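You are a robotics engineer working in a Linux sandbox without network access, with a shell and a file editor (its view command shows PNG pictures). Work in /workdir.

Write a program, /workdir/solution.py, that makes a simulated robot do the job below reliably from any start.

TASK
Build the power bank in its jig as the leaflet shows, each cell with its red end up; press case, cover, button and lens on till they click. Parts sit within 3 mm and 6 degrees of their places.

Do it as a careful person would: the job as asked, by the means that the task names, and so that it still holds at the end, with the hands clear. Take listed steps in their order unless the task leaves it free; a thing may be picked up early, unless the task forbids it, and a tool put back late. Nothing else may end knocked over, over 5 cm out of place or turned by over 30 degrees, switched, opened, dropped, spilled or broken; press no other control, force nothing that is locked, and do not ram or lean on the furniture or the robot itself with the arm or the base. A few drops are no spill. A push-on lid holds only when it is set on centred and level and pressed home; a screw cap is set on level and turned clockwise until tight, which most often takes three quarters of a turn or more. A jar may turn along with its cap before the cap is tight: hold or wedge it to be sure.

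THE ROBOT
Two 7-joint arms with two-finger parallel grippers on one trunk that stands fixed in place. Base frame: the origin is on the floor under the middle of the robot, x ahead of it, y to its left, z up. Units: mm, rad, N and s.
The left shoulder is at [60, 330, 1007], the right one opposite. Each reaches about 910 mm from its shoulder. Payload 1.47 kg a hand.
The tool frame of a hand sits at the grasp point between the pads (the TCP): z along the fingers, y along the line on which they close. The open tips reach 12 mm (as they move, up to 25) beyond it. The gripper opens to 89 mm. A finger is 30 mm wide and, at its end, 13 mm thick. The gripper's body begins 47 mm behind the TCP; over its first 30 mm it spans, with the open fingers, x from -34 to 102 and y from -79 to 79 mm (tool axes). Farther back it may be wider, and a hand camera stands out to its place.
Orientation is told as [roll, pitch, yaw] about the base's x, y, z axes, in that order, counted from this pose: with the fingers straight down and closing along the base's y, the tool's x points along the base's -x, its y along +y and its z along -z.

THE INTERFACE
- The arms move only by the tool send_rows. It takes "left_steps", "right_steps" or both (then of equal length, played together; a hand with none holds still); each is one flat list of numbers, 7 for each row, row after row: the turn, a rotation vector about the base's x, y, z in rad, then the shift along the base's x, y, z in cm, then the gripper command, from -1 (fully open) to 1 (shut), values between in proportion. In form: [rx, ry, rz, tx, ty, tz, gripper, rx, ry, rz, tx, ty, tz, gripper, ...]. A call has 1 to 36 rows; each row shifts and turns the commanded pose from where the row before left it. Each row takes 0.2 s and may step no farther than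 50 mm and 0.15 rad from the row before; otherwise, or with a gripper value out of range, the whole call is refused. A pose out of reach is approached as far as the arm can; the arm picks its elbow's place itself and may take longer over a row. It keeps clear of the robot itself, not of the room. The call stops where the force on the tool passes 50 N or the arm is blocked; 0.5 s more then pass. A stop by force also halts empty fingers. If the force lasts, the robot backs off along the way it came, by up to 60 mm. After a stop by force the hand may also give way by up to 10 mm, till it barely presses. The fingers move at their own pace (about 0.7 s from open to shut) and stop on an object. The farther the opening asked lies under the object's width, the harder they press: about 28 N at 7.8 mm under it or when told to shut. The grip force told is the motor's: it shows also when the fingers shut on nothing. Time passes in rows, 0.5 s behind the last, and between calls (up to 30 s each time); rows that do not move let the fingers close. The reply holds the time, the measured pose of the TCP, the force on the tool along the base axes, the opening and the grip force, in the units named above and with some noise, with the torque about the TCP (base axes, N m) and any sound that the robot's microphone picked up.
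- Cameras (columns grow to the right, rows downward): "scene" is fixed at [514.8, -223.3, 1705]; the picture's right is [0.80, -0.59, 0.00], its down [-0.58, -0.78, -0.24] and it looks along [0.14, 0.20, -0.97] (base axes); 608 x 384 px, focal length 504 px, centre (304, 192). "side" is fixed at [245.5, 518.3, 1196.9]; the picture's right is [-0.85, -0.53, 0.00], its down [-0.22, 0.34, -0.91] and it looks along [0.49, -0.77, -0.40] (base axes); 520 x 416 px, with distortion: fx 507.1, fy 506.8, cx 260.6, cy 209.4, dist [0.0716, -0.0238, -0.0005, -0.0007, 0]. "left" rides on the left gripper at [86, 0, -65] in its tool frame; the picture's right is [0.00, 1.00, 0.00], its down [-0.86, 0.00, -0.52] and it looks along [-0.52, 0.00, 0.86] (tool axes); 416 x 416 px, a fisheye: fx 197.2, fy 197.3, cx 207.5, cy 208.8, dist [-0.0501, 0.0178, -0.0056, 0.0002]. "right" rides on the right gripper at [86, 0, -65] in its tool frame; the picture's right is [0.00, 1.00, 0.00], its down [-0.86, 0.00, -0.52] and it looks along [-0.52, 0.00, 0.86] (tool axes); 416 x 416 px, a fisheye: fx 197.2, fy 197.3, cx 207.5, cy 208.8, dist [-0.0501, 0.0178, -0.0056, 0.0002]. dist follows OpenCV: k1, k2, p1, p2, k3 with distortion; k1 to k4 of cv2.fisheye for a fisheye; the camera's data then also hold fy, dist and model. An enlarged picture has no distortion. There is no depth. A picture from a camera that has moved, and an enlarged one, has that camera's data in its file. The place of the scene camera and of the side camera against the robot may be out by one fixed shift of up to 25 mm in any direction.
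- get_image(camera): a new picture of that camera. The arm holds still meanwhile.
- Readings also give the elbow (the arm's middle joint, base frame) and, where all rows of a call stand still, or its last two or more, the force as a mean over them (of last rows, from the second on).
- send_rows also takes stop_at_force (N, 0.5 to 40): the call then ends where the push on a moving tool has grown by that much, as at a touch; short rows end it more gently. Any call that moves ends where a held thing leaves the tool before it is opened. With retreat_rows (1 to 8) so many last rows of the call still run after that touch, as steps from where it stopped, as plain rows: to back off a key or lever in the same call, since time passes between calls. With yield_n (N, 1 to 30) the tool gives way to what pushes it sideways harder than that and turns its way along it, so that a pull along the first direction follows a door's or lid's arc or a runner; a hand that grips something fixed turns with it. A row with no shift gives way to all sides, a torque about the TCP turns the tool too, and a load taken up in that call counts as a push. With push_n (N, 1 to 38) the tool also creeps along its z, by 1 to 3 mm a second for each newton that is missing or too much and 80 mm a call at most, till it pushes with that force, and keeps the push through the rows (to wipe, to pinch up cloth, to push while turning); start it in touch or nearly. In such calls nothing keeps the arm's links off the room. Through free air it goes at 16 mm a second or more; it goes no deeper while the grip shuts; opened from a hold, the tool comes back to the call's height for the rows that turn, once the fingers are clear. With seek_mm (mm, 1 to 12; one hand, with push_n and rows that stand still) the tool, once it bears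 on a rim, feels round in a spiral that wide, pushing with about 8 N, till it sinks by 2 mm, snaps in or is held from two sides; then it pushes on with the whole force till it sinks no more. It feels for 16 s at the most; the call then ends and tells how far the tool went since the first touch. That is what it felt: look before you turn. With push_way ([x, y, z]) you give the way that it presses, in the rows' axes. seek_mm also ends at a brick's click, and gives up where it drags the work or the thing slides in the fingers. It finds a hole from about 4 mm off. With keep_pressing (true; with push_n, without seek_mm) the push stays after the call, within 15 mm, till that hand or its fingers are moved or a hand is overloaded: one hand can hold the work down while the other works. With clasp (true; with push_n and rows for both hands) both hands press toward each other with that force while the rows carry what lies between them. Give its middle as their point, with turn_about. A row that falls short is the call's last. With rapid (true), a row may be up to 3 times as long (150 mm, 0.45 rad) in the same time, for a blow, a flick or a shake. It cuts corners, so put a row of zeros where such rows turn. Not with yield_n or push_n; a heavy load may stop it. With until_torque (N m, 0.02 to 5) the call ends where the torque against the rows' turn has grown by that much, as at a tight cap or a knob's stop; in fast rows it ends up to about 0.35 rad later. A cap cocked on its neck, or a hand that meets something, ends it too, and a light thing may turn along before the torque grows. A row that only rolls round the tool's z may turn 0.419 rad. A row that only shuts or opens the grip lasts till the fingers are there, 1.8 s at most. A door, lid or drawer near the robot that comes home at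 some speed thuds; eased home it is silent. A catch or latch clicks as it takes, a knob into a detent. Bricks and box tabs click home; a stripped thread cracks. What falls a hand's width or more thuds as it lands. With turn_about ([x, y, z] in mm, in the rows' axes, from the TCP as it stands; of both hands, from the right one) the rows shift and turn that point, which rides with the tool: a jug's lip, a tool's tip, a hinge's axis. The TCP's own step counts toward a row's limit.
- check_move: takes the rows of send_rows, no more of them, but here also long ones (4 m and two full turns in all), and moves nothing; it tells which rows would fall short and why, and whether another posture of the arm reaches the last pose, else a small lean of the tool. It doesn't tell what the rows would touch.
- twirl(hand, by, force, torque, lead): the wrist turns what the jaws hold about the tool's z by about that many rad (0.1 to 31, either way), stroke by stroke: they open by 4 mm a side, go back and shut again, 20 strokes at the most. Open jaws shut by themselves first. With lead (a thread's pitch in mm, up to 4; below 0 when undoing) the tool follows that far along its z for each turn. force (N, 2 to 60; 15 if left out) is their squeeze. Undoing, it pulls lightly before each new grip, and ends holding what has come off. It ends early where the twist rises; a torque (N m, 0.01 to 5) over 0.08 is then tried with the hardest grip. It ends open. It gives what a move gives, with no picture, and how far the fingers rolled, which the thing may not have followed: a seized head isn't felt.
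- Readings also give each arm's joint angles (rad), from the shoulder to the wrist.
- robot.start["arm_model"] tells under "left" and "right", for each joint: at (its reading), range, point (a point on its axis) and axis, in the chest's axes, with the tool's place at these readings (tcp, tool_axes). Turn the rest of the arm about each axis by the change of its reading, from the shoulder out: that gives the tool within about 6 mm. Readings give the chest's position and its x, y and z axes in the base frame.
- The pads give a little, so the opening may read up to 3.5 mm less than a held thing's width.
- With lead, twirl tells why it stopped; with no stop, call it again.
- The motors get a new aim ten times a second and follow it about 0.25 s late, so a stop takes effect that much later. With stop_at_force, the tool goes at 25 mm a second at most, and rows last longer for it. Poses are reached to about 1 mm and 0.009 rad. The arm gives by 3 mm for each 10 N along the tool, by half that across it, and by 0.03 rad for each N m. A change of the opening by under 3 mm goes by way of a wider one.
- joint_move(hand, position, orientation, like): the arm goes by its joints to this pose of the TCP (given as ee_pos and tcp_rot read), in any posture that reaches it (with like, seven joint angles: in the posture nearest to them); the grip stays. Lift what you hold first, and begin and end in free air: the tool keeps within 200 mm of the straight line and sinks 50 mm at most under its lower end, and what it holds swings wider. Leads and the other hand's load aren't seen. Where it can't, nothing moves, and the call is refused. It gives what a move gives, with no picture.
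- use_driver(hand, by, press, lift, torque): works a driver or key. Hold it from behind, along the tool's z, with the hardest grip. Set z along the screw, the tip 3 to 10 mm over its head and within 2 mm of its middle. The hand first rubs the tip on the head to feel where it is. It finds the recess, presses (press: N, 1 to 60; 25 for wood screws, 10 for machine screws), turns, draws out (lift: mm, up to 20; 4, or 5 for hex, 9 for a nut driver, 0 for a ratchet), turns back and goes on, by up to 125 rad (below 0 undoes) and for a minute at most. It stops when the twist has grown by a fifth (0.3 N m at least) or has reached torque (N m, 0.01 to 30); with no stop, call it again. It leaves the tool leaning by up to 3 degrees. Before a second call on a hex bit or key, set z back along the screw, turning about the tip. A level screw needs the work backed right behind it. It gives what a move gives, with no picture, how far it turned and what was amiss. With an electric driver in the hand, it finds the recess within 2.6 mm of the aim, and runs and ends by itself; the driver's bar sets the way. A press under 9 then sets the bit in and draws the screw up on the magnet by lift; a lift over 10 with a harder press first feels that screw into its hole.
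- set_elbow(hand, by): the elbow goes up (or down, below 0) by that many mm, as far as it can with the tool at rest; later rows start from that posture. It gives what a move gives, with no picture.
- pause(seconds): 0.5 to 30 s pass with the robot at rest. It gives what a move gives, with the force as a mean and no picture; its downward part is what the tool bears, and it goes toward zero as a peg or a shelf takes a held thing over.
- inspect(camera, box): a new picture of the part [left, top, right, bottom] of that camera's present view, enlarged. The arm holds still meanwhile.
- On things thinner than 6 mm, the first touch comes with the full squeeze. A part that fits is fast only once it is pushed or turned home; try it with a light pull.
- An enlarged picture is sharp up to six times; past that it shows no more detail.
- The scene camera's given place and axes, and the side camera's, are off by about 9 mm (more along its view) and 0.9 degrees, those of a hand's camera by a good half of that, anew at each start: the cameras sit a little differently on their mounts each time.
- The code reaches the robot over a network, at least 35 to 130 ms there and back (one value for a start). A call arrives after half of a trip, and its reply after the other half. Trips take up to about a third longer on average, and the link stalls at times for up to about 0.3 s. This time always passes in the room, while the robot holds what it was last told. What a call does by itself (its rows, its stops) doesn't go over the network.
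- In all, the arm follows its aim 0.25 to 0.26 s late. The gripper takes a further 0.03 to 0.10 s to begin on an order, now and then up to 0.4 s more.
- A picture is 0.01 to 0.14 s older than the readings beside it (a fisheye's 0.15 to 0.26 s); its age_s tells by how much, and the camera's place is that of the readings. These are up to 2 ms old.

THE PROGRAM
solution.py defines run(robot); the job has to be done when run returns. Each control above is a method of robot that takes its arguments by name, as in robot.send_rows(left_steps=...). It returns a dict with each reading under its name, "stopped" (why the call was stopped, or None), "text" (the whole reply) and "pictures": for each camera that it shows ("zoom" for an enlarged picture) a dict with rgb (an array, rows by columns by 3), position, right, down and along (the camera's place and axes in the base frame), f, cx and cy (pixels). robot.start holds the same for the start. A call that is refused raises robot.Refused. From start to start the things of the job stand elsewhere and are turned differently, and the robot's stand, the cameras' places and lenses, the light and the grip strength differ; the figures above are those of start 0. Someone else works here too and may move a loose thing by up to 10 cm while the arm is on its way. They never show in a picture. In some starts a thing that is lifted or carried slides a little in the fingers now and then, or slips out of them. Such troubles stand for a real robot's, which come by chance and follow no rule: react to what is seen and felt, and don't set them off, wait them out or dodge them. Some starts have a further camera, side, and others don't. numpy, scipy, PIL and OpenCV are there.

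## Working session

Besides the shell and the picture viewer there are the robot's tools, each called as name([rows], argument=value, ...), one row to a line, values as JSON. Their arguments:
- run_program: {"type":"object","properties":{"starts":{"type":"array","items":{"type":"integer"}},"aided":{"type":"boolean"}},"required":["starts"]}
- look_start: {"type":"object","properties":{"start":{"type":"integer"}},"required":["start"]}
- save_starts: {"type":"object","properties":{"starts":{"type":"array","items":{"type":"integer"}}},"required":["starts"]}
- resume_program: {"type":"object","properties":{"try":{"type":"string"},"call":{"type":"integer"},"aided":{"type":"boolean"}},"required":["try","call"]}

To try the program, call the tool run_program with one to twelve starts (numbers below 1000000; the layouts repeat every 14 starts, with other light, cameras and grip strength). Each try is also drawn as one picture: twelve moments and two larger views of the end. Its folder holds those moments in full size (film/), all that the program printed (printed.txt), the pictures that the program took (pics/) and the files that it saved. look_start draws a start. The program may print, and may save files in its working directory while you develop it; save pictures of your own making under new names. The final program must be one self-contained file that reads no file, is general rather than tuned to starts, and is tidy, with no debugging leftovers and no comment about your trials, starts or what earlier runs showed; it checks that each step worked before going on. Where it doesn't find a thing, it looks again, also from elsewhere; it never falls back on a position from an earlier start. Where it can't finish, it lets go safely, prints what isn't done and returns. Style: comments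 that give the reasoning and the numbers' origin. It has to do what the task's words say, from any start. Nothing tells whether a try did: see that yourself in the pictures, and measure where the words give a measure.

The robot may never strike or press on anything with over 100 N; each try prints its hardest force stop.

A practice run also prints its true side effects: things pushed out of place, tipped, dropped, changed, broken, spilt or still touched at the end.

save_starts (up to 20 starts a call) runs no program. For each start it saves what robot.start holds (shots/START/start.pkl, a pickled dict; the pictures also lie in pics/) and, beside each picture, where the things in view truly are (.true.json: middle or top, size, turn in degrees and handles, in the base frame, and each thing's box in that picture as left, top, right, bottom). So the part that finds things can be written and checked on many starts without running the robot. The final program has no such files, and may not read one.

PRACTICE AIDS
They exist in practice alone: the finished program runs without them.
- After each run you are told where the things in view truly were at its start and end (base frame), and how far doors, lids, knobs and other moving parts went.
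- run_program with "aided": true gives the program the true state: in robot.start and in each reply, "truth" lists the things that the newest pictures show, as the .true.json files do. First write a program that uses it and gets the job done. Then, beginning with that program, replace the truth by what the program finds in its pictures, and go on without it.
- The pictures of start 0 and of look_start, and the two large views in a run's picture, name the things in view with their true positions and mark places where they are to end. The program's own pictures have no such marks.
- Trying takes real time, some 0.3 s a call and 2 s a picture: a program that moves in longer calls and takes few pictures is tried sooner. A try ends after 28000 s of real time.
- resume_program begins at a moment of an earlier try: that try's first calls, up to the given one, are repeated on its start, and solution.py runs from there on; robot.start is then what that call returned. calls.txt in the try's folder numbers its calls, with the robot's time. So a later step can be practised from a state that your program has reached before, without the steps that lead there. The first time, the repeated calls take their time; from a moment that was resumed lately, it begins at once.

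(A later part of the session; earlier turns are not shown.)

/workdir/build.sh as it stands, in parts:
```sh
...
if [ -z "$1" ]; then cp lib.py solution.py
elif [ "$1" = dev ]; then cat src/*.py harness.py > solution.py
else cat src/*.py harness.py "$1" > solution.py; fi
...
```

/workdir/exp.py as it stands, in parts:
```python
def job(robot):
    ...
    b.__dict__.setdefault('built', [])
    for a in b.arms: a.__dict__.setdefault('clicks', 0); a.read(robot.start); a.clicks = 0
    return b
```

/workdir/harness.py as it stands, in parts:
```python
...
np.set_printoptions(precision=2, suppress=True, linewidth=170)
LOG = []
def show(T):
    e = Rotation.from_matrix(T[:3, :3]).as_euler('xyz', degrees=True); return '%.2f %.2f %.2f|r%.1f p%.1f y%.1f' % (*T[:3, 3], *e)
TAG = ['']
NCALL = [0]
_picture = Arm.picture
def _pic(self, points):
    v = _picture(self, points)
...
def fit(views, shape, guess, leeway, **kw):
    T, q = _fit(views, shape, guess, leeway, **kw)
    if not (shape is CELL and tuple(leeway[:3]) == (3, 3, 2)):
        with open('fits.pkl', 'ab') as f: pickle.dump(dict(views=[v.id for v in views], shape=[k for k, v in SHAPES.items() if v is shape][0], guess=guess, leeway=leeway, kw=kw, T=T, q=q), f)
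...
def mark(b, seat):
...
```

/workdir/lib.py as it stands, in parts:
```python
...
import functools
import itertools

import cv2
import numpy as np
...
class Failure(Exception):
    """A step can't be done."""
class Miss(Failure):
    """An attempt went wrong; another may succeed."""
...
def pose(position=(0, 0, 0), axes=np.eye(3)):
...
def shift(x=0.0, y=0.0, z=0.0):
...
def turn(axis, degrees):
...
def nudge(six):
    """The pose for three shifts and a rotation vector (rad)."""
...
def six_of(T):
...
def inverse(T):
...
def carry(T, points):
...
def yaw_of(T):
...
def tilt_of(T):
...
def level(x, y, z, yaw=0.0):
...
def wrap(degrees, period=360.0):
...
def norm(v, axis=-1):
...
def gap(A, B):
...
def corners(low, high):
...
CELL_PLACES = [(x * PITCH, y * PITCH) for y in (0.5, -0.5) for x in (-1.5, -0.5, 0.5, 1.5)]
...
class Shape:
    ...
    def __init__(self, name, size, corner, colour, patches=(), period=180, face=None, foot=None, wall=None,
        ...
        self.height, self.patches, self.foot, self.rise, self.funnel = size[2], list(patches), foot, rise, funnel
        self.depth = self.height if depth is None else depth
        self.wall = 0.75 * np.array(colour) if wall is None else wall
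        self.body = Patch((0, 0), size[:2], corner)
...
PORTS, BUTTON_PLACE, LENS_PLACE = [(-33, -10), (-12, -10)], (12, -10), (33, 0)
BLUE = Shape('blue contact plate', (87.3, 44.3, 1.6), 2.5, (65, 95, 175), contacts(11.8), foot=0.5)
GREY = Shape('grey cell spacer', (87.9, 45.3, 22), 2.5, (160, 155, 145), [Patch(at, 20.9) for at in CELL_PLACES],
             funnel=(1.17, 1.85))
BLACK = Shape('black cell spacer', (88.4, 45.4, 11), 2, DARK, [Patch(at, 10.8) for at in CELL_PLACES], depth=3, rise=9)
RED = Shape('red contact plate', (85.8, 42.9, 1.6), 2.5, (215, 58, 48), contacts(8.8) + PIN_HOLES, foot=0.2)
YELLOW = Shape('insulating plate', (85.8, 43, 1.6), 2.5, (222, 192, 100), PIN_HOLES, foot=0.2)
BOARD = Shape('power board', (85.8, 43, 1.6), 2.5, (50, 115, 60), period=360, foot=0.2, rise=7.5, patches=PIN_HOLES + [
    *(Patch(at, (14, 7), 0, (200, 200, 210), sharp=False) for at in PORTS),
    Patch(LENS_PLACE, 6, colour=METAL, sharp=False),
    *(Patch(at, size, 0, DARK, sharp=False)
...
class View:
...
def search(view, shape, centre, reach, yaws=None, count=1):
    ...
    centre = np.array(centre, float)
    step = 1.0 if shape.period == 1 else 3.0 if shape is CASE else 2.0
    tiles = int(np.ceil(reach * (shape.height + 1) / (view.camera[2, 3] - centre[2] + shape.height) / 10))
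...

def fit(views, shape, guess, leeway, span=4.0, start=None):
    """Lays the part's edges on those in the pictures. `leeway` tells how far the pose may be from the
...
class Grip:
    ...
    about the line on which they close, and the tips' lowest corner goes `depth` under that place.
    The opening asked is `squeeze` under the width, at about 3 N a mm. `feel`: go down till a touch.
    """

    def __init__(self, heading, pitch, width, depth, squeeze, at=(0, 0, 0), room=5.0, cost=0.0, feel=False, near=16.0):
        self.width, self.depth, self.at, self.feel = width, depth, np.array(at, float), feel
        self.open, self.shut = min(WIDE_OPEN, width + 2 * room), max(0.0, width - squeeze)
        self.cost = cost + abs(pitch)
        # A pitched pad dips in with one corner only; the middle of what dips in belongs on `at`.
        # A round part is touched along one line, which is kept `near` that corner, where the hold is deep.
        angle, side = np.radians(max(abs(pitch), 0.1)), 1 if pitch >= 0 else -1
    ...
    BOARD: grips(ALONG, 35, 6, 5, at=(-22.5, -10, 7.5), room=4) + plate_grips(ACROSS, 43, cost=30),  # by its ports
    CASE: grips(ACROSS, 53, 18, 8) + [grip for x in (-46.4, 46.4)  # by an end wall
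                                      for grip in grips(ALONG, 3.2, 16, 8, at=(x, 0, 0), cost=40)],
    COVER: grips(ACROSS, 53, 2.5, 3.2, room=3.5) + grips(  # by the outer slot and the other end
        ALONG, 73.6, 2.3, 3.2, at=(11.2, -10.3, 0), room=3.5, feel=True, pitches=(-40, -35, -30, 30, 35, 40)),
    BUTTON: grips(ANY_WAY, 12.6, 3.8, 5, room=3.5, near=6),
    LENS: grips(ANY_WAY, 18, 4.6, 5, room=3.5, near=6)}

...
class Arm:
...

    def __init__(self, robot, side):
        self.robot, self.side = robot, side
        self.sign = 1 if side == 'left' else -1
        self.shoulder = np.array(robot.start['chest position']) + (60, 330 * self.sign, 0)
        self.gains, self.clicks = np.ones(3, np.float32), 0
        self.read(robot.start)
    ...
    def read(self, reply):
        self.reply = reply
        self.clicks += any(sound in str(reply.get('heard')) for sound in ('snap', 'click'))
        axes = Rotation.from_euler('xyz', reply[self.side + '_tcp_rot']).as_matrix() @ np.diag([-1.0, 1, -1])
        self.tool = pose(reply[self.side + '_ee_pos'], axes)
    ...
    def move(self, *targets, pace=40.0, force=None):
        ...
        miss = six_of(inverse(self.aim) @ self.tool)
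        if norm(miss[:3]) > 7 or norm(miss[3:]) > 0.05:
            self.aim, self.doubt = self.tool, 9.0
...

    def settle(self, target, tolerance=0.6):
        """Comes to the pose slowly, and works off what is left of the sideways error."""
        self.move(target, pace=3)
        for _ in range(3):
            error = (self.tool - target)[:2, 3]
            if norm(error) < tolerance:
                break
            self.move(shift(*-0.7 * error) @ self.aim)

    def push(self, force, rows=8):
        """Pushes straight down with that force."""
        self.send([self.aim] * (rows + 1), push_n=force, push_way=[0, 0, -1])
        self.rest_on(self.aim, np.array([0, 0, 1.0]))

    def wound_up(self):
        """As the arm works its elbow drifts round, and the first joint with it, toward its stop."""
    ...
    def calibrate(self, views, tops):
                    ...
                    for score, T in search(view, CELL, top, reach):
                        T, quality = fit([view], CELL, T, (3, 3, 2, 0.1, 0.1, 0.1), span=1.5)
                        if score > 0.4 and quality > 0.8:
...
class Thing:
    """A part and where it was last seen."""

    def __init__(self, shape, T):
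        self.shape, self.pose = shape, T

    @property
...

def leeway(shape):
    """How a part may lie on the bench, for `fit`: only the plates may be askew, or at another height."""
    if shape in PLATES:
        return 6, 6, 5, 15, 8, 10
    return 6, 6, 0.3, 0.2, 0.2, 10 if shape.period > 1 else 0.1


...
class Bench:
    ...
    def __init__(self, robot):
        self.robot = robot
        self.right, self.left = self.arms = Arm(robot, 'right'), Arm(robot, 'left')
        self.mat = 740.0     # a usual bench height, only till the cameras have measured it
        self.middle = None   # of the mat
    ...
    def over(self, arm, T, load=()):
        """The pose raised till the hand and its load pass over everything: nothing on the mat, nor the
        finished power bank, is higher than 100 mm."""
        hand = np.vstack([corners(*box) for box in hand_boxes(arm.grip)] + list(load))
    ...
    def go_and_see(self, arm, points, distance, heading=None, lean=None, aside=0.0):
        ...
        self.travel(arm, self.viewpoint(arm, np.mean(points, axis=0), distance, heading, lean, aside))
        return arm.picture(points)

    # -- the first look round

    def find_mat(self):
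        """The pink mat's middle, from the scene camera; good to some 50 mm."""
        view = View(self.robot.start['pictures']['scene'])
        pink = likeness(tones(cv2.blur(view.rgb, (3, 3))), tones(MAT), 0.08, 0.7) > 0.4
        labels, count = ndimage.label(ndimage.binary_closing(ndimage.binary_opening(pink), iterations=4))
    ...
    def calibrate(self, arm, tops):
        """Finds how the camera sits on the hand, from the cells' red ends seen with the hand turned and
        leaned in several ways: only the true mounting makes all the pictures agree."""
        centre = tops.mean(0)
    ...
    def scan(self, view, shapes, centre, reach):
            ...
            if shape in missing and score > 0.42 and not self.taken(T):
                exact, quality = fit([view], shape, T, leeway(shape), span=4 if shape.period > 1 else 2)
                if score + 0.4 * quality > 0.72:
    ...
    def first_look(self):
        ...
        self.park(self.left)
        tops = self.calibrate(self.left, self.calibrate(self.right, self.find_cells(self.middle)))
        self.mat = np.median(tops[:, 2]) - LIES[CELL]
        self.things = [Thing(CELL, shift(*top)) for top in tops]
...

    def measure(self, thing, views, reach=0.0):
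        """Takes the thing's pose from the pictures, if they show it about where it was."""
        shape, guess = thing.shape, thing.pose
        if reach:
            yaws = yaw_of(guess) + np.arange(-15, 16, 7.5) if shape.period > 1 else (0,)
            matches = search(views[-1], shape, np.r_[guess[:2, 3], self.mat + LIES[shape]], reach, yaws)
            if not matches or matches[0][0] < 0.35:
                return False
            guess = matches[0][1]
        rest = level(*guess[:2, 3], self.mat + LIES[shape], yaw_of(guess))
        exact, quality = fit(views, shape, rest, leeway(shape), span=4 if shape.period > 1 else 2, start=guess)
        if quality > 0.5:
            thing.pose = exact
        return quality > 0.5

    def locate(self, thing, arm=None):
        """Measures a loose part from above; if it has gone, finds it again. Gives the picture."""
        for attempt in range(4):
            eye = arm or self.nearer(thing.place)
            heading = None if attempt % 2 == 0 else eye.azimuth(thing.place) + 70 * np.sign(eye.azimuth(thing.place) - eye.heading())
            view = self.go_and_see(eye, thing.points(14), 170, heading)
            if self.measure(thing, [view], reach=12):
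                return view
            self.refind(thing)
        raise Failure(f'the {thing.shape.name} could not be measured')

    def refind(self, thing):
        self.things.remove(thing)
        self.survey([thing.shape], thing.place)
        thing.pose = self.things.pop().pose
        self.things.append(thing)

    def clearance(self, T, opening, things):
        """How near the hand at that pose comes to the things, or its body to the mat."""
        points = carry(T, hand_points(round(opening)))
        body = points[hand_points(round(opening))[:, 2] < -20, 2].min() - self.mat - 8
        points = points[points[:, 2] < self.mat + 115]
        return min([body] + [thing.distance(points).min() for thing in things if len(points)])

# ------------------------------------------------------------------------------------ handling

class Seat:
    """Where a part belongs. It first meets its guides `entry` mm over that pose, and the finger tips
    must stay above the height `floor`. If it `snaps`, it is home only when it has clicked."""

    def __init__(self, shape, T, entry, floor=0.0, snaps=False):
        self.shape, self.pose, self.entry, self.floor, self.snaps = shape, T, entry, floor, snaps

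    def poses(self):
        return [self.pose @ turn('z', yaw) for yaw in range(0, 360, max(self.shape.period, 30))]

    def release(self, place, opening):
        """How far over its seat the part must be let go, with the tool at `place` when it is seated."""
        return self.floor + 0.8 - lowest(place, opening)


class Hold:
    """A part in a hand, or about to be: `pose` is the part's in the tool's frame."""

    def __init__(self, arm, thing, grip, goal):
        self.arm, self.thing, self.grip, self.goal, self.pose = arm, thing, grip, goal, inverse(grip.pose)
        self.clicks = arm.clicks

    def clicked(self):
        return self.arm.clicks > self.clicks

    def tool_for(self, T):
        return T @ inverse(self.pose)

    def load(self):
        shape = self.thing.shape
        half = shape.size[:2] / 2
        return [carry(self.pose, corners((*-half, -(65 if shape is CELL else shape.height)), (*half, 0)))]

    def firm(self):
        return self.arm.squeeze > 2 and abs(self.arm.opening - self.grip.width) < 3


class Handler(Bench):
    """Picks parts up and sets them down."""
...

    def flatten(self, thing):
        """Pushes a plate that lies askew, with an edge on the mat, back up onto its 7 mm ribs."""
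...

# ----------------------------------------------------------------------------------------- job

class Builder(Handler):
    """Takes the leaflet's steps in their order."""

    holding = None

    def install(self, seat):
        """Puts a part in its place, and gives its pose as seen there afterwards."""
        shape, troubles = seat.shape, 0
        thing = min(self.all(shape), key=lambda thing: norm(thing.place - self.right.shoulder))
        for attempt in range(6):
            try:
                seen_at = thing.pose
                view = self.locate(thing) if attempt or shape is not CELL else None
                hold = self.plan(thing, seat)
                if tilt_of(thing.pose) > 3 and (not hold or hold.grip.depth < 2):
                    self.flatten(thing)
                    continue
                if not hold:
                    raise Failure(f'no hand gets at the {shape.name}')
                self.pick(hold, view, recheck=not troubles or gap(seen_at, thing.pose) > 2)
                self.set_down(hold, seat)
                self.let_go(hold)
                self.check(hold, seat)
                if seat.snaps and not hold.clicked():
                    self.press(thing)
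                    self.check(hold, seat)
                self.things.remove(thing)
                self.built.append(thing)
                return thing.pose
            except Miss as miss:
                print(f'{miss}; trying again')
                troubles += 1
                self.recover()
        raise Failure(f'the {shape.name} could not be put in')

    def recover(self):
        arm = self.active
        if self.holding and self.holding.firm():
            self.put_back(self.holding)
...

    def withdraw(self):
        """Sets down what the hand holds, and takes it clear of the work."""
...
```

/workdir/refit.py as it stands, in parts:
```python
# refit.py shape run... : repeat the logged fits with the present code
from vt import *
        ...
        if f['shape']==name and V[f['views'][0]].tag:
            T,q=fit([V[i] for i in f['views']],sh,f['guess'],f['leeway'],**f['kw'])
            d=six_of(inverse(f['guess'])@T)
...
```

View /tmp/a.png

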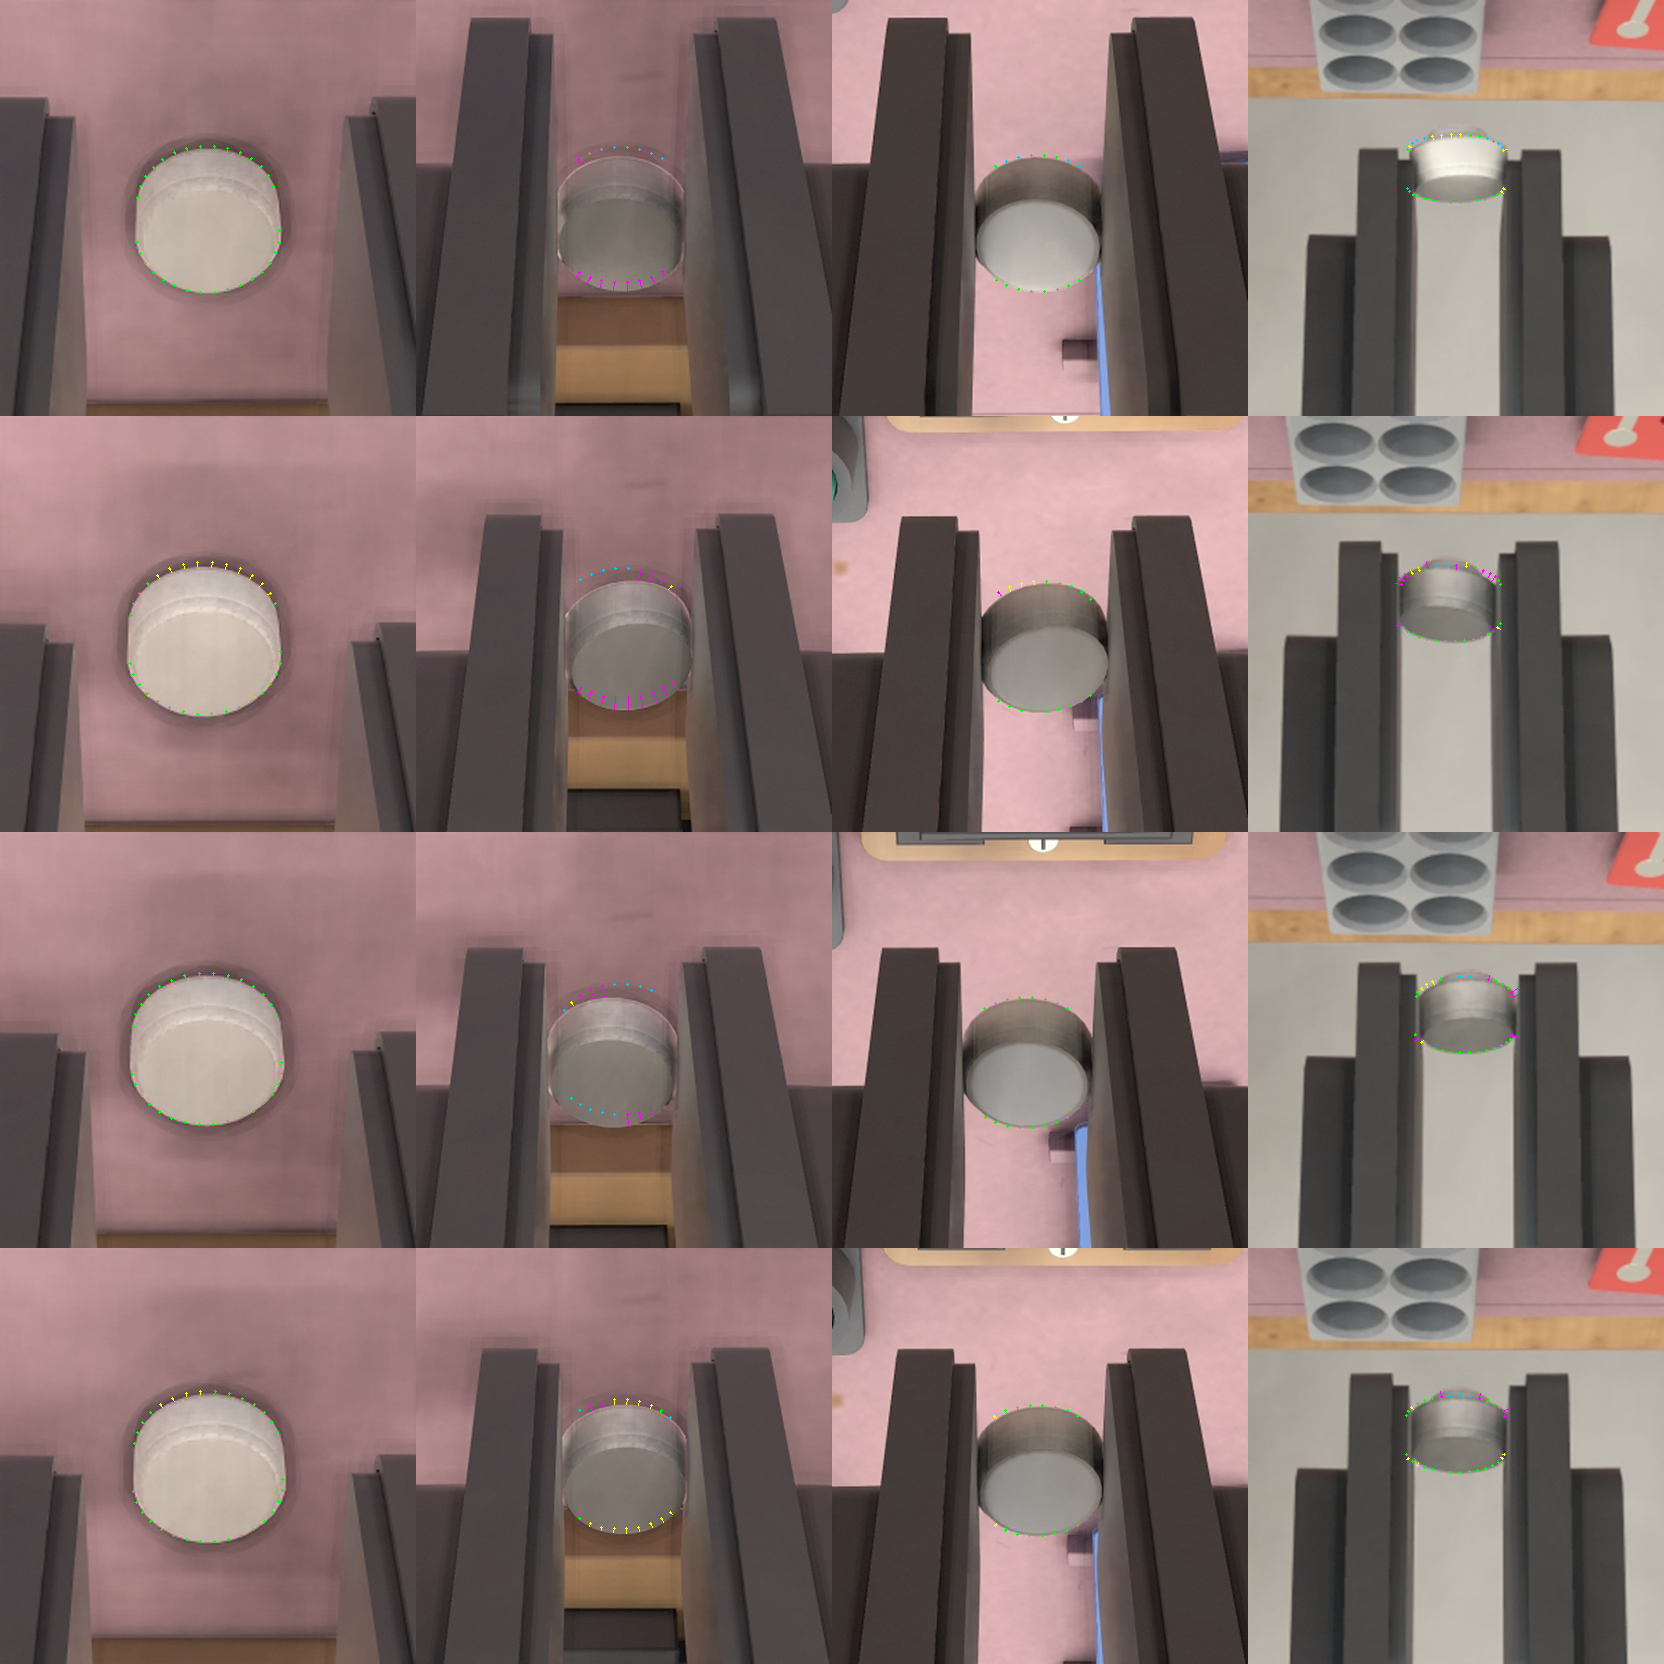

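```bash
cd /workdir
python3 - <<'EOF'
import re
def sub(path, old, new, count=1):
    s=open(path).read()
    assert s.count(old)>=1, (path, old)
    open(path,'w').write(s.replace(old,new) if count==0 else s.replace(old,new,count))

sub('src/00_head.py','import itertools\n','import itertools\nimport re\n')

# --- fit: no size cue for round parts
s=open('src/20_vision.py').read()
i=s.index('def fit(')
s=s[:i]+'''def fit(views, shape, guess, leeway, start=None):
    """Lays the part's edges on those in the pictures. `leeway` tells how far the pose may be from the
    guess: x, y, z (mm) and about x, y, z (degrees), in the part's frame.
    Gives the pose and the share of the edges in sight that were found where it puts them."""
    # A seventh unknown is the part's size in the picture. For a small round part it is left free:
    # glare and blur change it by more than a millimetre of distance does.
    leeway = np.r_[leeway[:3], np.radians(leeway[3:]), 0.1 if shape.round else 1e-5]
    unknowns = np.r_[np.zeros(6) if start is None else six_of(inverse(guess) @ start), 0]
    span, quality = 2.0 if shape.round else 4.0, 0.0
    for width in (span, span, span / 2, 1.0, 1.0):
        edges = [(view, find_edges(view, shape, guess @ nudge(unknowns[:6]), width)) for view in views]
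        edges = [(view, *found) for view, found in edges if found]
        if not edges:
            return guess, 0.0
        weight = np.concatenate([edge[4] for edge in edges])

        def misses(unknowns):
            T, scale = guess @ nudge(unknowns[:6]), (1 + unknowns[6], 1 + unknowns[6], 1)
            return np.concatenate([((view.project(carry(T, points * scale)) - pixels) * across).sum(1)
                                   for view, points, pixels, across, _ in edges])

        for _ in range(4):
            miss = misses(unknowns)
            slopes = np.stack([(misses(unknowns + 1e-4 * row) - miss) / 1e-4 for row in np.eye(7)], 1)
            # Neighbouring points err alike: a picture counts as 30 readings good to 0.15 mm.
            trust = weight / (1 + (miss / (0.35 * width)) ** 2) ** 2 * 30 * len(edges) / len(miss) / 0.15 ** 2
            unknowns -= np.linalg.solve(slopes.T @ (slopes * trust[:, None]) + np.diag(leeway ** -2.0),
                                        slopes.T @ (trust * miss) + unknowns / leeway ** 2)
        pixel = np.concatenate([norm(edge[3]) for edge in edges])
        quality = np.mean((weight > 0.25) & (abs(misses(unknowns)) < np.maximum(0.5, 0.8 * pixel)))
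        quality *= min(1.0, len(weight) / (0.35 * len(shape.points)))
    return guess @ nudge(unknowns[:6]), quality
'''
s=s.replace("step = 1.0 if shape.period == 1 else","step = 1.0 if shape.round else")
open('src/20_vision.py','w').write(s)
sub('src/10_parts.py',"        self.depth = self.height if depth is None else depth\n","        self.depth, self.round = self.height if depth is None else depth, corner is None\n")

# --- grips
sub('src/25_gripper.py','''    The opening asked is `squeeze` under the width, at about 3 N a mm. `feel`: go down till a touch.
    """

    def __init__(self, heading, pitch, width, depth, squeeze, at=(0, 0, 0), room=5.0, cost=0.0, feel=False, near=16.0):
        self.width, self.depth, self.at, self.feel = width, depth, np.array(at, float), feel
''','''    The opening asked is `squeeze` under the width, at about 3 N a mm. `feel`: go down till a touch.
    `early`: how far over its seat the part must be let go at the latest.
    """

    def __init__(self, heading, pitch, width, depth, squeeze, at=(0, 0, 0), room=5.0, cost=0.0, feel=False,
                 near=16.0, early=-3.0):
        self.heading, self.width, self.depth, self.at = heading, width, depth, np.array(at, float)
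        self.feel, self.early = feel, early
''')
sub('src/25_gripper.py','''    CASE: grips(ACROSS, 53, 18, 8) + [grip for x in (-46.4, 46.4)  # by an end wall
                                      for grip in grips(ALONG, 3.2, 16, 8, at=(x, 0, 0), cost=40)],''',
'''    CASE: grips(ACROSS, 53, 18, 8) + [grip for x in (-46.4, 46.4)  # by an end wall; the board stops the inner finger
                                      for grip in grips(ALONG, 3.2, 13, 8, at=(x, 0, 0), cost=40, early=13)],''')
sub('src/25_gripper.py','''    BUTTON: grips(ANY_WAY, 12.6, 3.8, 5, room=3.5, near=6),
    LENS: grips(ANY_WAY, 18, 4.6, 5, room=3.5, near=6)}''','''    # Their heads are 5 mm thick, and the tips must not stand out below them.
    BUTTON: grips(ANY_WAY, 12.8, 3.0, 7, room=3.5, near=6),
    LENS: grips(ANY_WAY, 18, 4.0, 6, room=3.5, near=6)}

# The case is pushed home by its long walls, the others with shut fingers on top, clear of their neighbours.
PRESSES = {CASE: grips(ACROSS, 53, 18, 9, pitches=(0,)), **{
    shape: grips(ALONG, 0, 0, 0, at=(x, 0, 0), room=0, pitches=(0,)) for shape, x in ((COVER, -5), (BUTTON, 0), (LENS, 0))}}''')

# --- arm
sub('src/30_arm.py','''    def __init__(self, robot, side):
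        self.robot, self.side = robot, side
''','''    def __init__(self, robot, side, sounds):
        self.robot, self.side, self.sounds = robot, side, sounds
''')
sub('src/30_arm.py',"self.gains, self.clicks = np.ones(3, np.float32), 0","self.gains = np.ones(3, np.float32)")
sub('src/30_arm.py',"        self.clicks += any(sound in str(reply.get('heard')) for sound in ('snap', 'click'))\n","        self.sounds += re.findall('snap|click|pop', str(reply.get('heard')))\n")
sub('src/30_arm.py',"if norm(miss[:3]) > 7 or norm(miss[3:]) > 0.05:","if norm(miss[:3]) > 7 + 0.3 * norm(self.force) or norm(miss[3:]) > 0.05:  # it gives 0.3 mm a newton")
s=open('src/30_arm.py').read()
i=s.index('    def settle('); j=s.index('    def wound_up(')
s=s[:i]+'''    def settle(self, target, tolerance=0.6):
        """Comes to the pose slowly, and works off what is left of the sideways error. False at a touch."""
        if not self.move(target, pace=3, force=6):
            return False
        for _ in range(3):
            error = (self.tool - target)[:2, 3]
            if norm(error) < tolerance:
                break
            self.move(shift(*-0.7 * error) @ self.aim)
        return True

'''+s[j:]
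s=s.replace("fit([view], CELL, T, (3, 3, 2, 0.1, 0.1, 0.1), span=1.5)","fit([view], CELL, T, (3, 3, 0.2, 0.1, 0.1, 0.1))")
open('src/30_arm.py','w').write(s)

# --- bench
sub('src/40_bench.py','''    """A part and where it was last seen."""

    def __init__(self, shape, T):
        self.shape, self.pose = shape, T
''','''    """A part and where it was last seen. It is `aloft` if that is on the work in the jig."""

    def __init__(self, shape, T):
        self.shape, self.pose, self.aloft = shape, T, False
''')
sub('src/40_bench.py','''def leeway(shape):
    """How a part may lie on the bench, for `fit`: only the plates may be askew, or at another height."""
    if shape in PLATES:
        return 6, 6, 5, 15, 8, 10
    return 6, 6, 0.3, 0.2, 0.2, 10 if shape.period > 1 else 0.1
''','''def leeway(shape, aloft=False):
    """How a part may lie, for `fit`. On the mat only the plates may be askew, and a cell is 3.5 mm lower
    there than in its rack."""
    if shape.round:
        return 6, 6, 3 if aloft or shape is CELL else 0.5, 0.1, 0.1, 0.1
    return (6, 6, 5, 15, 8, 10) if aloft or shape in PLATES else (6, 6, 0.3, 0.2, 0.2, 10)
''')
sub('src/40_bench.py','''        self.robot = robot
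        self.right, self.left = self.arms = Arm(robot, 'right'), Arm(robot, 'left')
''','''        self.robot, self.sounds = robot, []
        self.right, self.left = self.arms = [Arm(robot, side, self.sounds) for side in ('right', 'left')]
''')
sub('src/40_bench.py','''nothing on the mat, nor the
        finished power bank, is higher than 100 mm."""''','''the highest thing is the
        finished power bank, at 104 mm."""''')
sub('src/40_bench.py','''        return arm.picture(points)

''','''        return arm.picture(points)

    def two_views(self, arm, points):
        """Pictures from two sides, which together tell heights."""
        heading, azimuth = arm.heading(), arm.azimuth(np.mean(points, axis=0))
        return [self.go_and_see(arm, points, 150, heading + twist * (1 if azimuth > heading else -1)) for twist in (0, 120)]

''')
sub('src/40_bench.py','''        """Finds how the camera sits on the hand, from the cells' red ends seen with the hand turned and
        leaned in several ways: only the true mounting makes all the pictures agree."""''','''        """Calibrates a hand's camera on the cells, seen with the hand turned and leaned in several ways."""''')
sub('src/40_bench.py',"exact, quality = fit([view], shape, T, leeway(shape), span=4 if shape.period > 1 else 2)","exact, quality = fit([view], shape, T, leeway(shape))")
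sub('src/40_bench.py','''        tops = self.calibrate(self.left, self.calibrate(self.right, self.find_cells(self.middle)))
''','''        tops = self.calibrate(self.right, self.find_cells(self.middle))
        tops = (tops + self.calibrate(self.left, tops)) / 2
''')
s=open('src/40_bench.py').read()
i=s.index('    def measure('); j=s.index('    def clearance(')
s=s[:i]+'''    def measure(self, thing, views, reach=0.0):
        """Takes the thing's pose from the pictures, if they show it within `reach` of where it was."""
        shape, guess = thing.shape, thing.pose
        height = guess[2, 3] if thing.aloft else self.mat + LIES[shape]
        if reach:
            yaws = yaw_of(guess) + ((0,) if shape.round else np.arange(-15, 16, 7.5))
            rivals = [other for other in self.things + self.built if other is not thing and other.shape in LIES and other.shape.round]
            matches = [T for score, T in search(views[-1], shape, np.r_[guess[:2, 3], height], reach, yaws, count=4)
                       if score > 0.35 and not (shape.round and any(gap(T, other.pose) < 9 for other in rivals))]
            if not matches:
                return False
            guess = matches[0]
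        rest = level(*guess[:2, 3], height, yaw_of(guess))
        exact, quality = fit(views, shape, rest, leeway(shape, thing.aloft), start=guess)
        if quality > 0.5:
            thing.pose = exact
        return quality > 0.5

    def locate(self, thing, arm=None):
        """Measures a part on the mat from above; if it has gone, finds it again. Gives the picture."""
        for attempt in range(4):
            eye = arm or self.nearer(thing.place)
            azimuth = eye.azimuth(thing.place)
            heading = azimuth + 70 * np.sign(azimuth - eye.heading()) if attempt % 2 else None
            view = self.go_and_see(eye, thing.points(14), 170, heading)
            if self.measure(thing, [view], reach=12):
                return view
            self.refind(thing)
        raise Failure(f'the {thing.shape.name} could not be measured')

    def refind(self, thing):
        self.things.remove(thing)
        self.survey([thing.shape], thing.place)
        thing.pose = self.things.pop().pose
        self.things.append(thing)

    def review(self):
        """Looks at all the loose parts again."""
        for thing in [thing for thing in self.things if thing.shape in GRIPS and not thing.aloft]:
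            self.locate(thing)

'''+s[j:]
open('src/40_bench.py','w').write(s)

# --- handling
s=open('src/50_handling.py').read()
j=s.index('    def flatten(')
s='''
# ------------------------------------------------------------------------------------ handling

class Seat:
    """Where a part belongs. It first meets its guides `entry` mm over that pose. The finger tips must
    stay above the height `floor`, and clear of the things `beside` it."""

    def __init__(self, shape, T, entry, floor=0.0, beside=()):
        self.shape, self.pose, self.entry, self.floor, self.beside = shape, T, entry, floor, list(beside)

    def poses(self):
        return [self.pose @ turn('z', yaw) for yaw in range(0, 360, max(self.shape.period, 30))]

    def release(self, place, grip):
        """How far over its seat the part must be let go, with the tool at `place` when it is seated."""
        return max(self.floor + 0.8 - lowest(place, grip.width), grip.early)

    def holds(self, T):
        """Whether a part at that pose sits in its place, with some margin to the task's 6 degrees."""
        twist = 0.0 if self.shape.round else wrap(yaw_of(T) - yaw_of(self.pose), self.shape.period)
        return gap(T, self.pose) < 3 and np.hypot(twist, tilt_of(T)) < 4


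class Hold:
    """A part in a hand, or about to be: `pose` is the part's in the tool's frame."""

    def __init__(self, arm, thing, grip, goal):
        self.arm, self.thing, self.grip, self.goal, self.pose = arm, thing, grip, goal, inverse(grip.pose)

    def tool_for(self, T):
        return T @ inverse(self.pose)

    def load(self):
        shape = self.thing.shape
        half = shape.size[:2] / 2
        return [carry(self.pose, corners((*-half, -(65 if shape is CELL else shape.height)), (*half, 0)))]

    def firm(self):
        return self.arm.squeeze > 2 and abs(self.arm.opening - self.grip.width) < 3


class Handler(Bench):
    """Picks parts up and sets them down."""

    holding = None

    def clicked(self):
        """A catch snaps as it takes, and pops if it comes off again."""
        return self.sounds[-1] in ('snap', 'click')

    def plan(self, thing, seat):
        """The easiest hold that is in reach and clear of the other things at both ends."""
        options, floor = [], max(self.mat - 1, seat.floor if thing.aloft else 0)
        for grip, arm in itertools.product(GRIPS[thing.shape], self.arms):
            pick = thing.pose @ grip.pose
            if not (arm.reaches(pick) and arm.reaches(shift(z=35) @ pick)) or lowest(pick, grip.width) < floor:
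                continue
            for goal in seat.poses():
                place = goal @ grip.pose
                if arm.reaches(place) and arm.reaches(shift(z=seat.entry + 20) @ place):
                    cost = grip.cost + 0.3 * tilt_of(pick) + 0.1 * abs(arm.bearing(pick)[0] - arm.bearing(place)[0])
                    cost += 0.5 * max(0.0, arm.stretch(pick) - 625) + (8 if arm is not self.active else 0)
                    options.append((cost, Hold(arm, thing, grip, goal), pick, place))
        others = [other for other in self.things if other is not thing]
        at_seat = [other for other in others if other.shape not in (JIG, BRACKETS)] + seat.beside
        at_pick = at_seat if thing.aloft else others + self.built
        best = (np.inf, None)
        for cost, hold, pick, place in sorted(options, key=lambda option: option[0]):
            if cost > best[0]:
                break
            grip = hold.grip
            place = shift(z=max(0.0, seat.release(place, grip))) @ place
            room = min(self.clearance(T, opening, things) for opening in (grip.open, grip.width)
                       for T, things in ((pick, at_pick), (place, at_seat)))
            if room > 1:
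                best = min(best, (cost + 6 * max(0.0, 6 - room), hold), key=lambda option: option[0])
        return best[1]

    def descend(self, arm, target):
        """Goes to a pose near the mat; among the things, which may have been moved, it feels its way."""
        safe = shift(z=max(0.0, self.mat + 80 - lowest(target, arm.grip))) @ target
        self.travel(arm, safe)
        if gap(safe, target) > 0 and not arm.move(target, pace=5, force=6):
            self.back_off(arm)

    def back_off(self, arm):
        arm.move(self.over(arm, arm.aim), pace=10)
        self.review()
        raise Miss('something was in the way of the hand')

    def pick(self, hold, views, recheck):
        arm, thing, grip = hold.arm, hold.thing, hold.grip
        self.use(arm)
        arm.grip = grip.open
        clear = grip.depth + thing.shape.rise - grip.at[2]  # the tips are then level with the part's top
        self.descend(arm, shift(z=clear + 12) @ thing.pose @ grip.pose)
        close_view, before = arm.picture(thing.points(8)), thing.pose
        if not self.measure(thing, [close_view]) or gap(before, thing.pose) > 3:
            thing.pose = before
            if recheck:
                raise Miss(f'the {thing.shape.name} is not where it was seen')
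        elif views:
            self.measure(thing, views + [close_view])
        target = thing.pose @ grip.pose
        # The tips come down in an arc as they close. Where they must graze the mat, or sit in a slot, they
        # feel for it first; then they rise by a little less than the arc, so that they end in touch.
        arc = (tip_reach(grip.width) - tip_reach(grip.open)) * -target[2, 2]
        feel = grip.feel or lowest(target, grip.width) < self.mat + 1.2
        if not arm.settle(shift(z=clear + 2) @ target):
            self.back_off(arm)
        if not arm.move(shift(z=-arc - 2 if feel else 0) @ target, pace=0.8 if feel else 2, force=2.5 if feel else 3.5):
            if grip.depth - arc - (arm.tool - target)[2, 3] < 0.7:
                raise Miss(f'a finger landed on the {thing.shape.name}')
            arm.move(shift(z=max(0.0, arc - 0.5)) @ arm.aim)
        arm.set_opening(grip.shut)
        print('  closed', arm.opening, arm.squeeze, arm.force, 'off', (arm.tool - target)[:3, 3])  # DEV
        hold.pose = inverse(arm.tool) @ thing.pose
        if not hold.firm():
            raise Miss(f'the fingers did not get the {thing.shape.name}')
        self.holding = hold
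        arm.move(shift(z=25 if thing.shape is CELL else 12) @ arm.aim, pace=5)

    def look_in_hand(self, hold):
        """Measures how the part sits in the fingers; it may have slid or tipped on the way."""
        arm, shape = hold.arm, hold.thing.shape
        view = arm.picture(Thing(shape, arm.tool @ hold.pose).points(12))
        if not hold.firm():
            raise Miss(f'the {shape.name} slipped out of the fingers')
        # For a round part one picture can't tell a slide along the pads from one up or down them, which is
        # the way that its weight and the closing fingers move it. Its x is turned along the pads for that.
        along = turn('z', hold.grip.heading if shape.round else 0)
        guess = view.tool @ hold.pose @ along
        give = (0.25, 3, 3, 0.1, 0.1, 0.1) if shape.round else (4, 4, 2, 8, 8, 6)
        exact, quality = fit([view], shape, guess, give)
        if quality < 0.7:
            pivot = view.tool @ shift(z=tip_reach(hold.grip.width) - hold.grip.depth / 2)
            for sink, tip in itertools.product((0, 3, 6, -3), (0,) if shape.round else (0, -7, 7, -14, 14)):
                moved = shift(z=-sink) @ pivot @ turn('y', tip) @ inverse(pivot) @ guess
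                T, share = fit([view], shape, moved, give)
                if share > quality + 0.1:
                    exact, quality = T, share
        d = six_of(inverse(guess) @ exact); print('  in hand q %.2f' % quality, d[:3], np.degrees(d[3:]), arm.opening, arm.squeeze)  # DEV
        if quality > 0.4:
            hold.pose = inverse(view.tool) @ exact @ inverse(along)

    def set_down(self, hold, seat):
        """Lowers the part into its guides as far as the fingers can go. If it meets an edge, it is lifted,
        looked at and tried again, a little to one side after the first times. Tells whether it went in."""
        arm, edge = hold.arm, seat.entry
        snaps = seat.shape in PRESSES
        self.travel(arm, shift(z=edge + 16) @ hold.tool_for(hold.goal), hold.load(), pace=30)
        for aside in [(0, 0)] * 2 + [(0.9, 0), (-0.9, 0), (0, 0.9), (0, -0.9), (0, 0)]:
            self.look_in_hand(hold)
            place = hold.tool_for(shift(*aside) @ hold.goal)
            release = seat.release(place, hold.grip)
            free = arm.settle(shift(z=max(edge + 2, release)) @ place)
            # The first 4 mm decide, and go slowly so that a touch is a light one. The catches take some 5 N.
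            for height, pace, force in ((edge - 4, 1, 7 if snaps else 3.5), (release, 2 if edge < 30 else 4, 7)):
                height = max(height, release)
                if free and (arm.aim - place)[2, 3] > height + 0.5 and not (snaps and self.clicked()):
                    free = arm.move(shift(z=height) @ place, pace=pace, force=force)
            height = (arm.tool - place)[2, 3]
            print('  set', aside, 'release %.1f' % release, 'at', (arm.tool - place)[:3, 3], arm.force, free)  # DEV
            if free or height < max(release + 1.5, min(2.6, seat.entry - 1)) or snaps and self.clicked():
                return True
            edge = max(height, min(seat.entry, 10))
            arm.move(shift(z=edge + 6) @ place, pace=5)
        return False

    def let_go(self, aloft):
        """Opens the fingers and takes them off the part."""
        hold, self.holding = self.holding, None
        arm, thing = hold.arm, hold.thing
        thing.pose, thing.aloft = arm.tool @ hold.pose, aloft
        arm.set_opening(hold.grip.open)
        arm.move(shift(z=hold.grip.depth + 12) @ arm.aim, pace=5)

    def put_back(self):
        """Sets the part down where it was taken from."""
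        hold = self.holding
        arm, thing, hold.goal = hold.arm, hold.thing, hold.thing.pose
        if not self.set_down(hold, Seat(thing.shape, hold.goal, 14 if thing.shape is CELL else 4)):
            arm.move(hold.tool_for(hold.goal), pace=2, force=3.5)
        self.let_go(thing.aloft)

    def press(self, thing, forces):
        """Presses the part down with each of the forces in turn, till it clicks."""
        arm, heard = self.right, len(self.sounds)
        self.use(arm)
        grip = min(PRESSES[thing.shape], key=lambda grip: abs(arm.bearing(thing.pose @ grip.pose)[0] - arm.azimuth(thing.place)))
        target, arm.grip = level(*thing.place, yaw_of(thing.pose)) @ grip.pose, grip.open
        self.travel(arm, shift(z=grip.depth + 18) @ target)
        arm.settle(shift(z=grip.depth + 5) @ target)
        if grip.width:
            if not arm.move(target, pace=2, force=3.5):
                raise Miss(f'a finger landed on the {thing.shape.name}')
            arm.set_opening(grip.shut)
        for force in forces:
            if len(self.sounds) == heard:  # the arm gives by 9 mm under 30 N
                arm.move(shift(z=-13) @ target, pace=1, force=force)
                print('  press', force, (arm.tool - target)[:3, 3], arm.force)  # DEV
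        arm.set_opening(grip.open)
        arm.move(shift(z=grip.depth + 15) @ target, pace=5)

'''+s[j:]
open('src/50_handling.py','w').write(s)

# --- job
s=open('src/60_job.py').read()
j=s.index('    def withdraw(')
s='''
# ----------------------------------------------------------------------------------------- job

class Builder(Handler):
    """Takes the leaflet's steps in their order."""

    def install(self, seat):
        """Puts a part in its place, and gives its pose as seen there afterwards."""
        shape, troubles = seat.shape, 0
        thing = min(self.all(shape), key=lambda thing: norm(thing.place - self.right.shoulder))
        self.sounds.append(shape.name)  # what was heard before was another part's
        mark(self, seat)  # DEV
        for _ in range(12):
            try:
                if thing.aloft and self.is_home(thing, seat):
                    self.things.remove(thing)
                    self.built.append(thing)
                    return level(*thing.place, yaw_of(thing.pose))
                self.bring(thing, seat, troubles)
            except Miss as miss:
                print(f'{miss}; trying again')
                troubles += 1
                self.recover()
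        raise Failure(f'the {shape.name} could not be put in')

    def bring(self, thing, seat, troubles):
        """Takes the part from where it lies to its seat, or else lays it flat for that."""
        shape, seen_at = thing.shape, thing.pose
        known = thing.aloft or shape is CELL and not troubles  # the cells were measured for the calibration
        views = [] if known else [self.locate(thing)]
        hold = self.plan(thing, seat)
        if not thing.aloft and tilt_of(thing.pose) > 3 and (not hold or hold.grip.depth < 2):
            return self.flatten(thing)
        if not hold:
            raise Failure(f'no hand gets at the {shape.name}')
        print('  plan', hold.arm.side, 'cost', hold.grip.cost, 'w', hold.grip.width, 'depth', hold.grip.depth, 'tilt %.0f' % tilt_of(thing.pose @ hold.grip.pose), show(thing.pose))  # DEV
        self.pick(hold, views, recheck=not troubles or gap(seen_at, thing.pose) > 2)
        if not self.set_down(hold, seat):
            raise Miss(f'the {shape.name} would not go into its place')
        self.let_go(aloft=True)

    def recover(self):
        """Empties the hand and takes it up."""
        arm, hold = self.active, self.holding
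        try:
            if hold and hold.firm():
                self.put_back()
        except Miss as miss:
            print(miss)
        if self.holding:
            self.holding, hold.thing.pose = None, arm.tool @ hold.pose
            self.note_fall(hold.thing, norm(hold.thing.place[:2] - self.all(JIG)[0].place[:2]) < 70)
        arm.set_opening(min(WIDE_OPEN, max(arm.grip, arm.opening + 5)))
        arm.move(self.over(arm, arm.aim), pace=15)

    def note_fall(self, thing, aloft):
        thing.pose, thing.aloft = level(*thing.place[:2], self.mat + LIES[thing.shape], yaw_of(thing.pose)), aloft

    def is_home(self, thing, seat):
        """Whether the part sits in its place and, if it has catches, has clicked; it is pressed if need be."""
        if not self.sits(thing, seat):
            return False
        if thing.shape not in PRESSES or self.clicked():
            return True
        self.press(thing, (7, 13, 20, 30))
        return self.sits(thing, seat) and self.clicked()

    def sits(self, thing, seat):
        """Looks whether the part is in its place. If not, its pose is measured from two sides; if it isn't
        seen on the work at all, it is taken to have fallen on the mat."""
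        arm, shape, left_at = self.active, thing.shape, thing.pose
        thing.pose = goal = min(seat.poses(), key=lambda T: abs(wrap(yaw_of(T) - yaw_of(left_at))))
        close = shape is CELL and gap(arm.tool, goal) < 60  # from over a cell's place the camera sees it well
        view = arm.picture(thing.points(14)) if close else self.go_and_see(arm, thing.points(12), 150)
        found = self.measure(thing, [view], reach=4 if shape.round else 0)
        off = six_of(inverse(goal) @ thing.pose); print('  check', found, off[:3], np.degrees(off[3:]), 'z over mat %.1f' % (thing.place[2] - self.mat))  # DEV
        if found and seat.holds(thing.pose):
            return True
        views = self.two_views(arm, Thing(shape, shift(z=8) @ goal).points(30))
        for height, reach in itertools.product((0, 4, 9, 15, 22, 30), (0, 25)):
            thing.pose = shift(z=height) @ goal
            if self.measure(thing, views, reach):
                off = six_of(inverse(goal) @ thing.pose); print('  check 2', height, reach, off[:3], np.degrees(off[3:]))  # DEV
                return seat.holds(thing.pose)
        print(f'the {shape.name} is not on the work; looking for it')
        thing.pose = left_at
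        self.note_fall(thing, False)
        return False

    def cell_tops(self, spacer):
        """The middle and direction of the eight red ends."""
        guesses = [spacer @ shift(*at, 43.2) for at in CELL_PLACES]
        views = self.two_views(self.active, np.vstack([around(T[:3, 3], 16) for T in guesses]))
        cells = [thing for thing in self.built if thing.shape is CELL]
        for cell, guess in zip(cells, guesses):
            if not self.measure(cell, views, reach=4) or gap(cell.pose, guess) > 3.5:
                raise Failure('a cell does not stand in its place')
        tops = np.array([cell.place for cell in cells])
        along = np.array(CELL_PLACES)[:, 0] @ tops
        return level(*tops.mean(0), np.degrees(np.arctan2(along[1], along[0])))

    def upright(self, T, height):
        """The level pose at that height over the mat. The leaflet is drawn from the robot's side, with the
        ports to the left: a part's x points to the right."""
        return level(*T[:2, 3], self.mat + height, wrap(yaw_of(T) + 90, 180) - 90)

    def steps(self):
        """Each part is set by the one under it, as seen in its place. The heights come from the parts' sizes."""
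        jig, rim = self.all(JIG)[0], self.mat + 19.6  # of the tray, which lies in the jig already
        self.locate(jig, self.right)
        self.install(Seat(BLUE, self.upright(jig.pose, 13.2), 8.2, rim))
        grey = self.upright(self.install(Seat(GREY, self.upright(jig.pose, 35.4), 6.4, rim)), 35.4)
        for at in CELL_PLACES:
            self.install(Seat(CELL, grey @ shift(*at, 43.2), 22, self.mat + 79))
        pins = self.upright(self.install(Seat(BLACK, self.upright(self.cell_tops(grey), 79.4), 10.2)), 79.4)
        for shape, height in ((RED, 1.8), (YELLOW, 3.6), (BOARD, 5.4)):
            self.install(Seat(shape, pins @ shift(z=height), 10.8 - height, pins[2, 3]))
        case = self.install(Seat(CASE, pins @ shift(z=14.8), 59.5))  # the black spacer is its tightest fit
        cover = self.upright(self.install(Seat(COVER, self.upright(case, 96.6), 4)), 96.6)
        for shape, at in ((BUTTON, BUTTON_PLACE), (LENS, LENS_PLACE)):  # each has a 3 mm stem under its head
            top = level(*carry(cover, (*at, LIES[shape] - 3)))
            self.install(Seat(shape, top, 3, beside=[thing for thing in self.built if thing.shape is BUTTON]))
        if 'pop' in self.sounds:  # there is no telling whose catch that was
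            for thing in self.built[-3:]:
                self.press(thing, (20,))

'''+s[j:]
open('src/60_job.py','w').write(s)

sub('harness.py',"LOG = []\n","""LOG = []
import builtins
def print(*a, **k):
    if 'file' in k: return builtins.print(*a, **k)
    with open('log.txt', 'a') as f: builtins.print(*a, file=f)
    if str(a[0]).startswith(('The ', 'Stopped', 'the ', 'a ', 'some')): builtins.print(*a)
""")
sub('harness.py',"if not (shape is CELL and tuple(leeway[:3]) == (3, 3, 2)):","if not (shape is CELL and tuple(leeway[:3]) == (3, 3, 0.2)):")
sub('refit.py',"**f['kw'])","**{k:v for k,v in f['kw'].items() if k!='span'})")
sub('exp.py',"a.__dict__.setdefault('clicks', 0); a.read(robot.start); a.clicks = 0","a.read(robot.start)")
EOF
./build.sh dev; python3 -m pyflakes lib.py 2>/dev/null; (python3 t15.py | grep -v sightings) 
```

```text
24.0 right z 805.46 +-0.06 xy [ 685.97 -108.73] corr [ 3.51 -1.26 -6.46] left z 806.52 +-0.04 xy [ 685.65 -108.54] corr [ 2.31  4.25 -4.34]
24.1 right z 805.61 +-0.13 xy [ 674.56 -125.53] corr [-2.71 -0.5   0.23] left z 805.49 +-0.12 xy [ 674.63 -125.8 ] corr [ 2.91 -0.98 -3.62]
24.3 right z 805.69 +-0.10 xy [ 695.05 -107.56] corr [-0.83 -0.7  -3.02] left z 805.55 +-0.10 xy [ 695.1  -107.52] corr [ 4.24 -1.25  7.2 ]
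24.4 right z 806.06 +-0.11 xy [ 702.94 -113.93] corr [-5.2   1.35  1.41] left z 806.24 +-0.07 xy [ 702.89 -113.95] corr [ 0.36  2.74 -8.22]
24.8 right z 805.93 +-0.07 xy [ 687.85 -137.31] corr [ 3.77  4.49 -2.88] left z 805.52 +-0.14 xy [ 687.97 -137.46] corr [ -1.84  -3.6  -12.38]
24.10 right z 806.23 +-0.06 xy [ 699.75 -126.88] corr [-0.41  3.28  0.84] left z 805.52 +-0.04 xy [ 700.13 -126.93] corr [ 5.87  4.44 -8.19]
```

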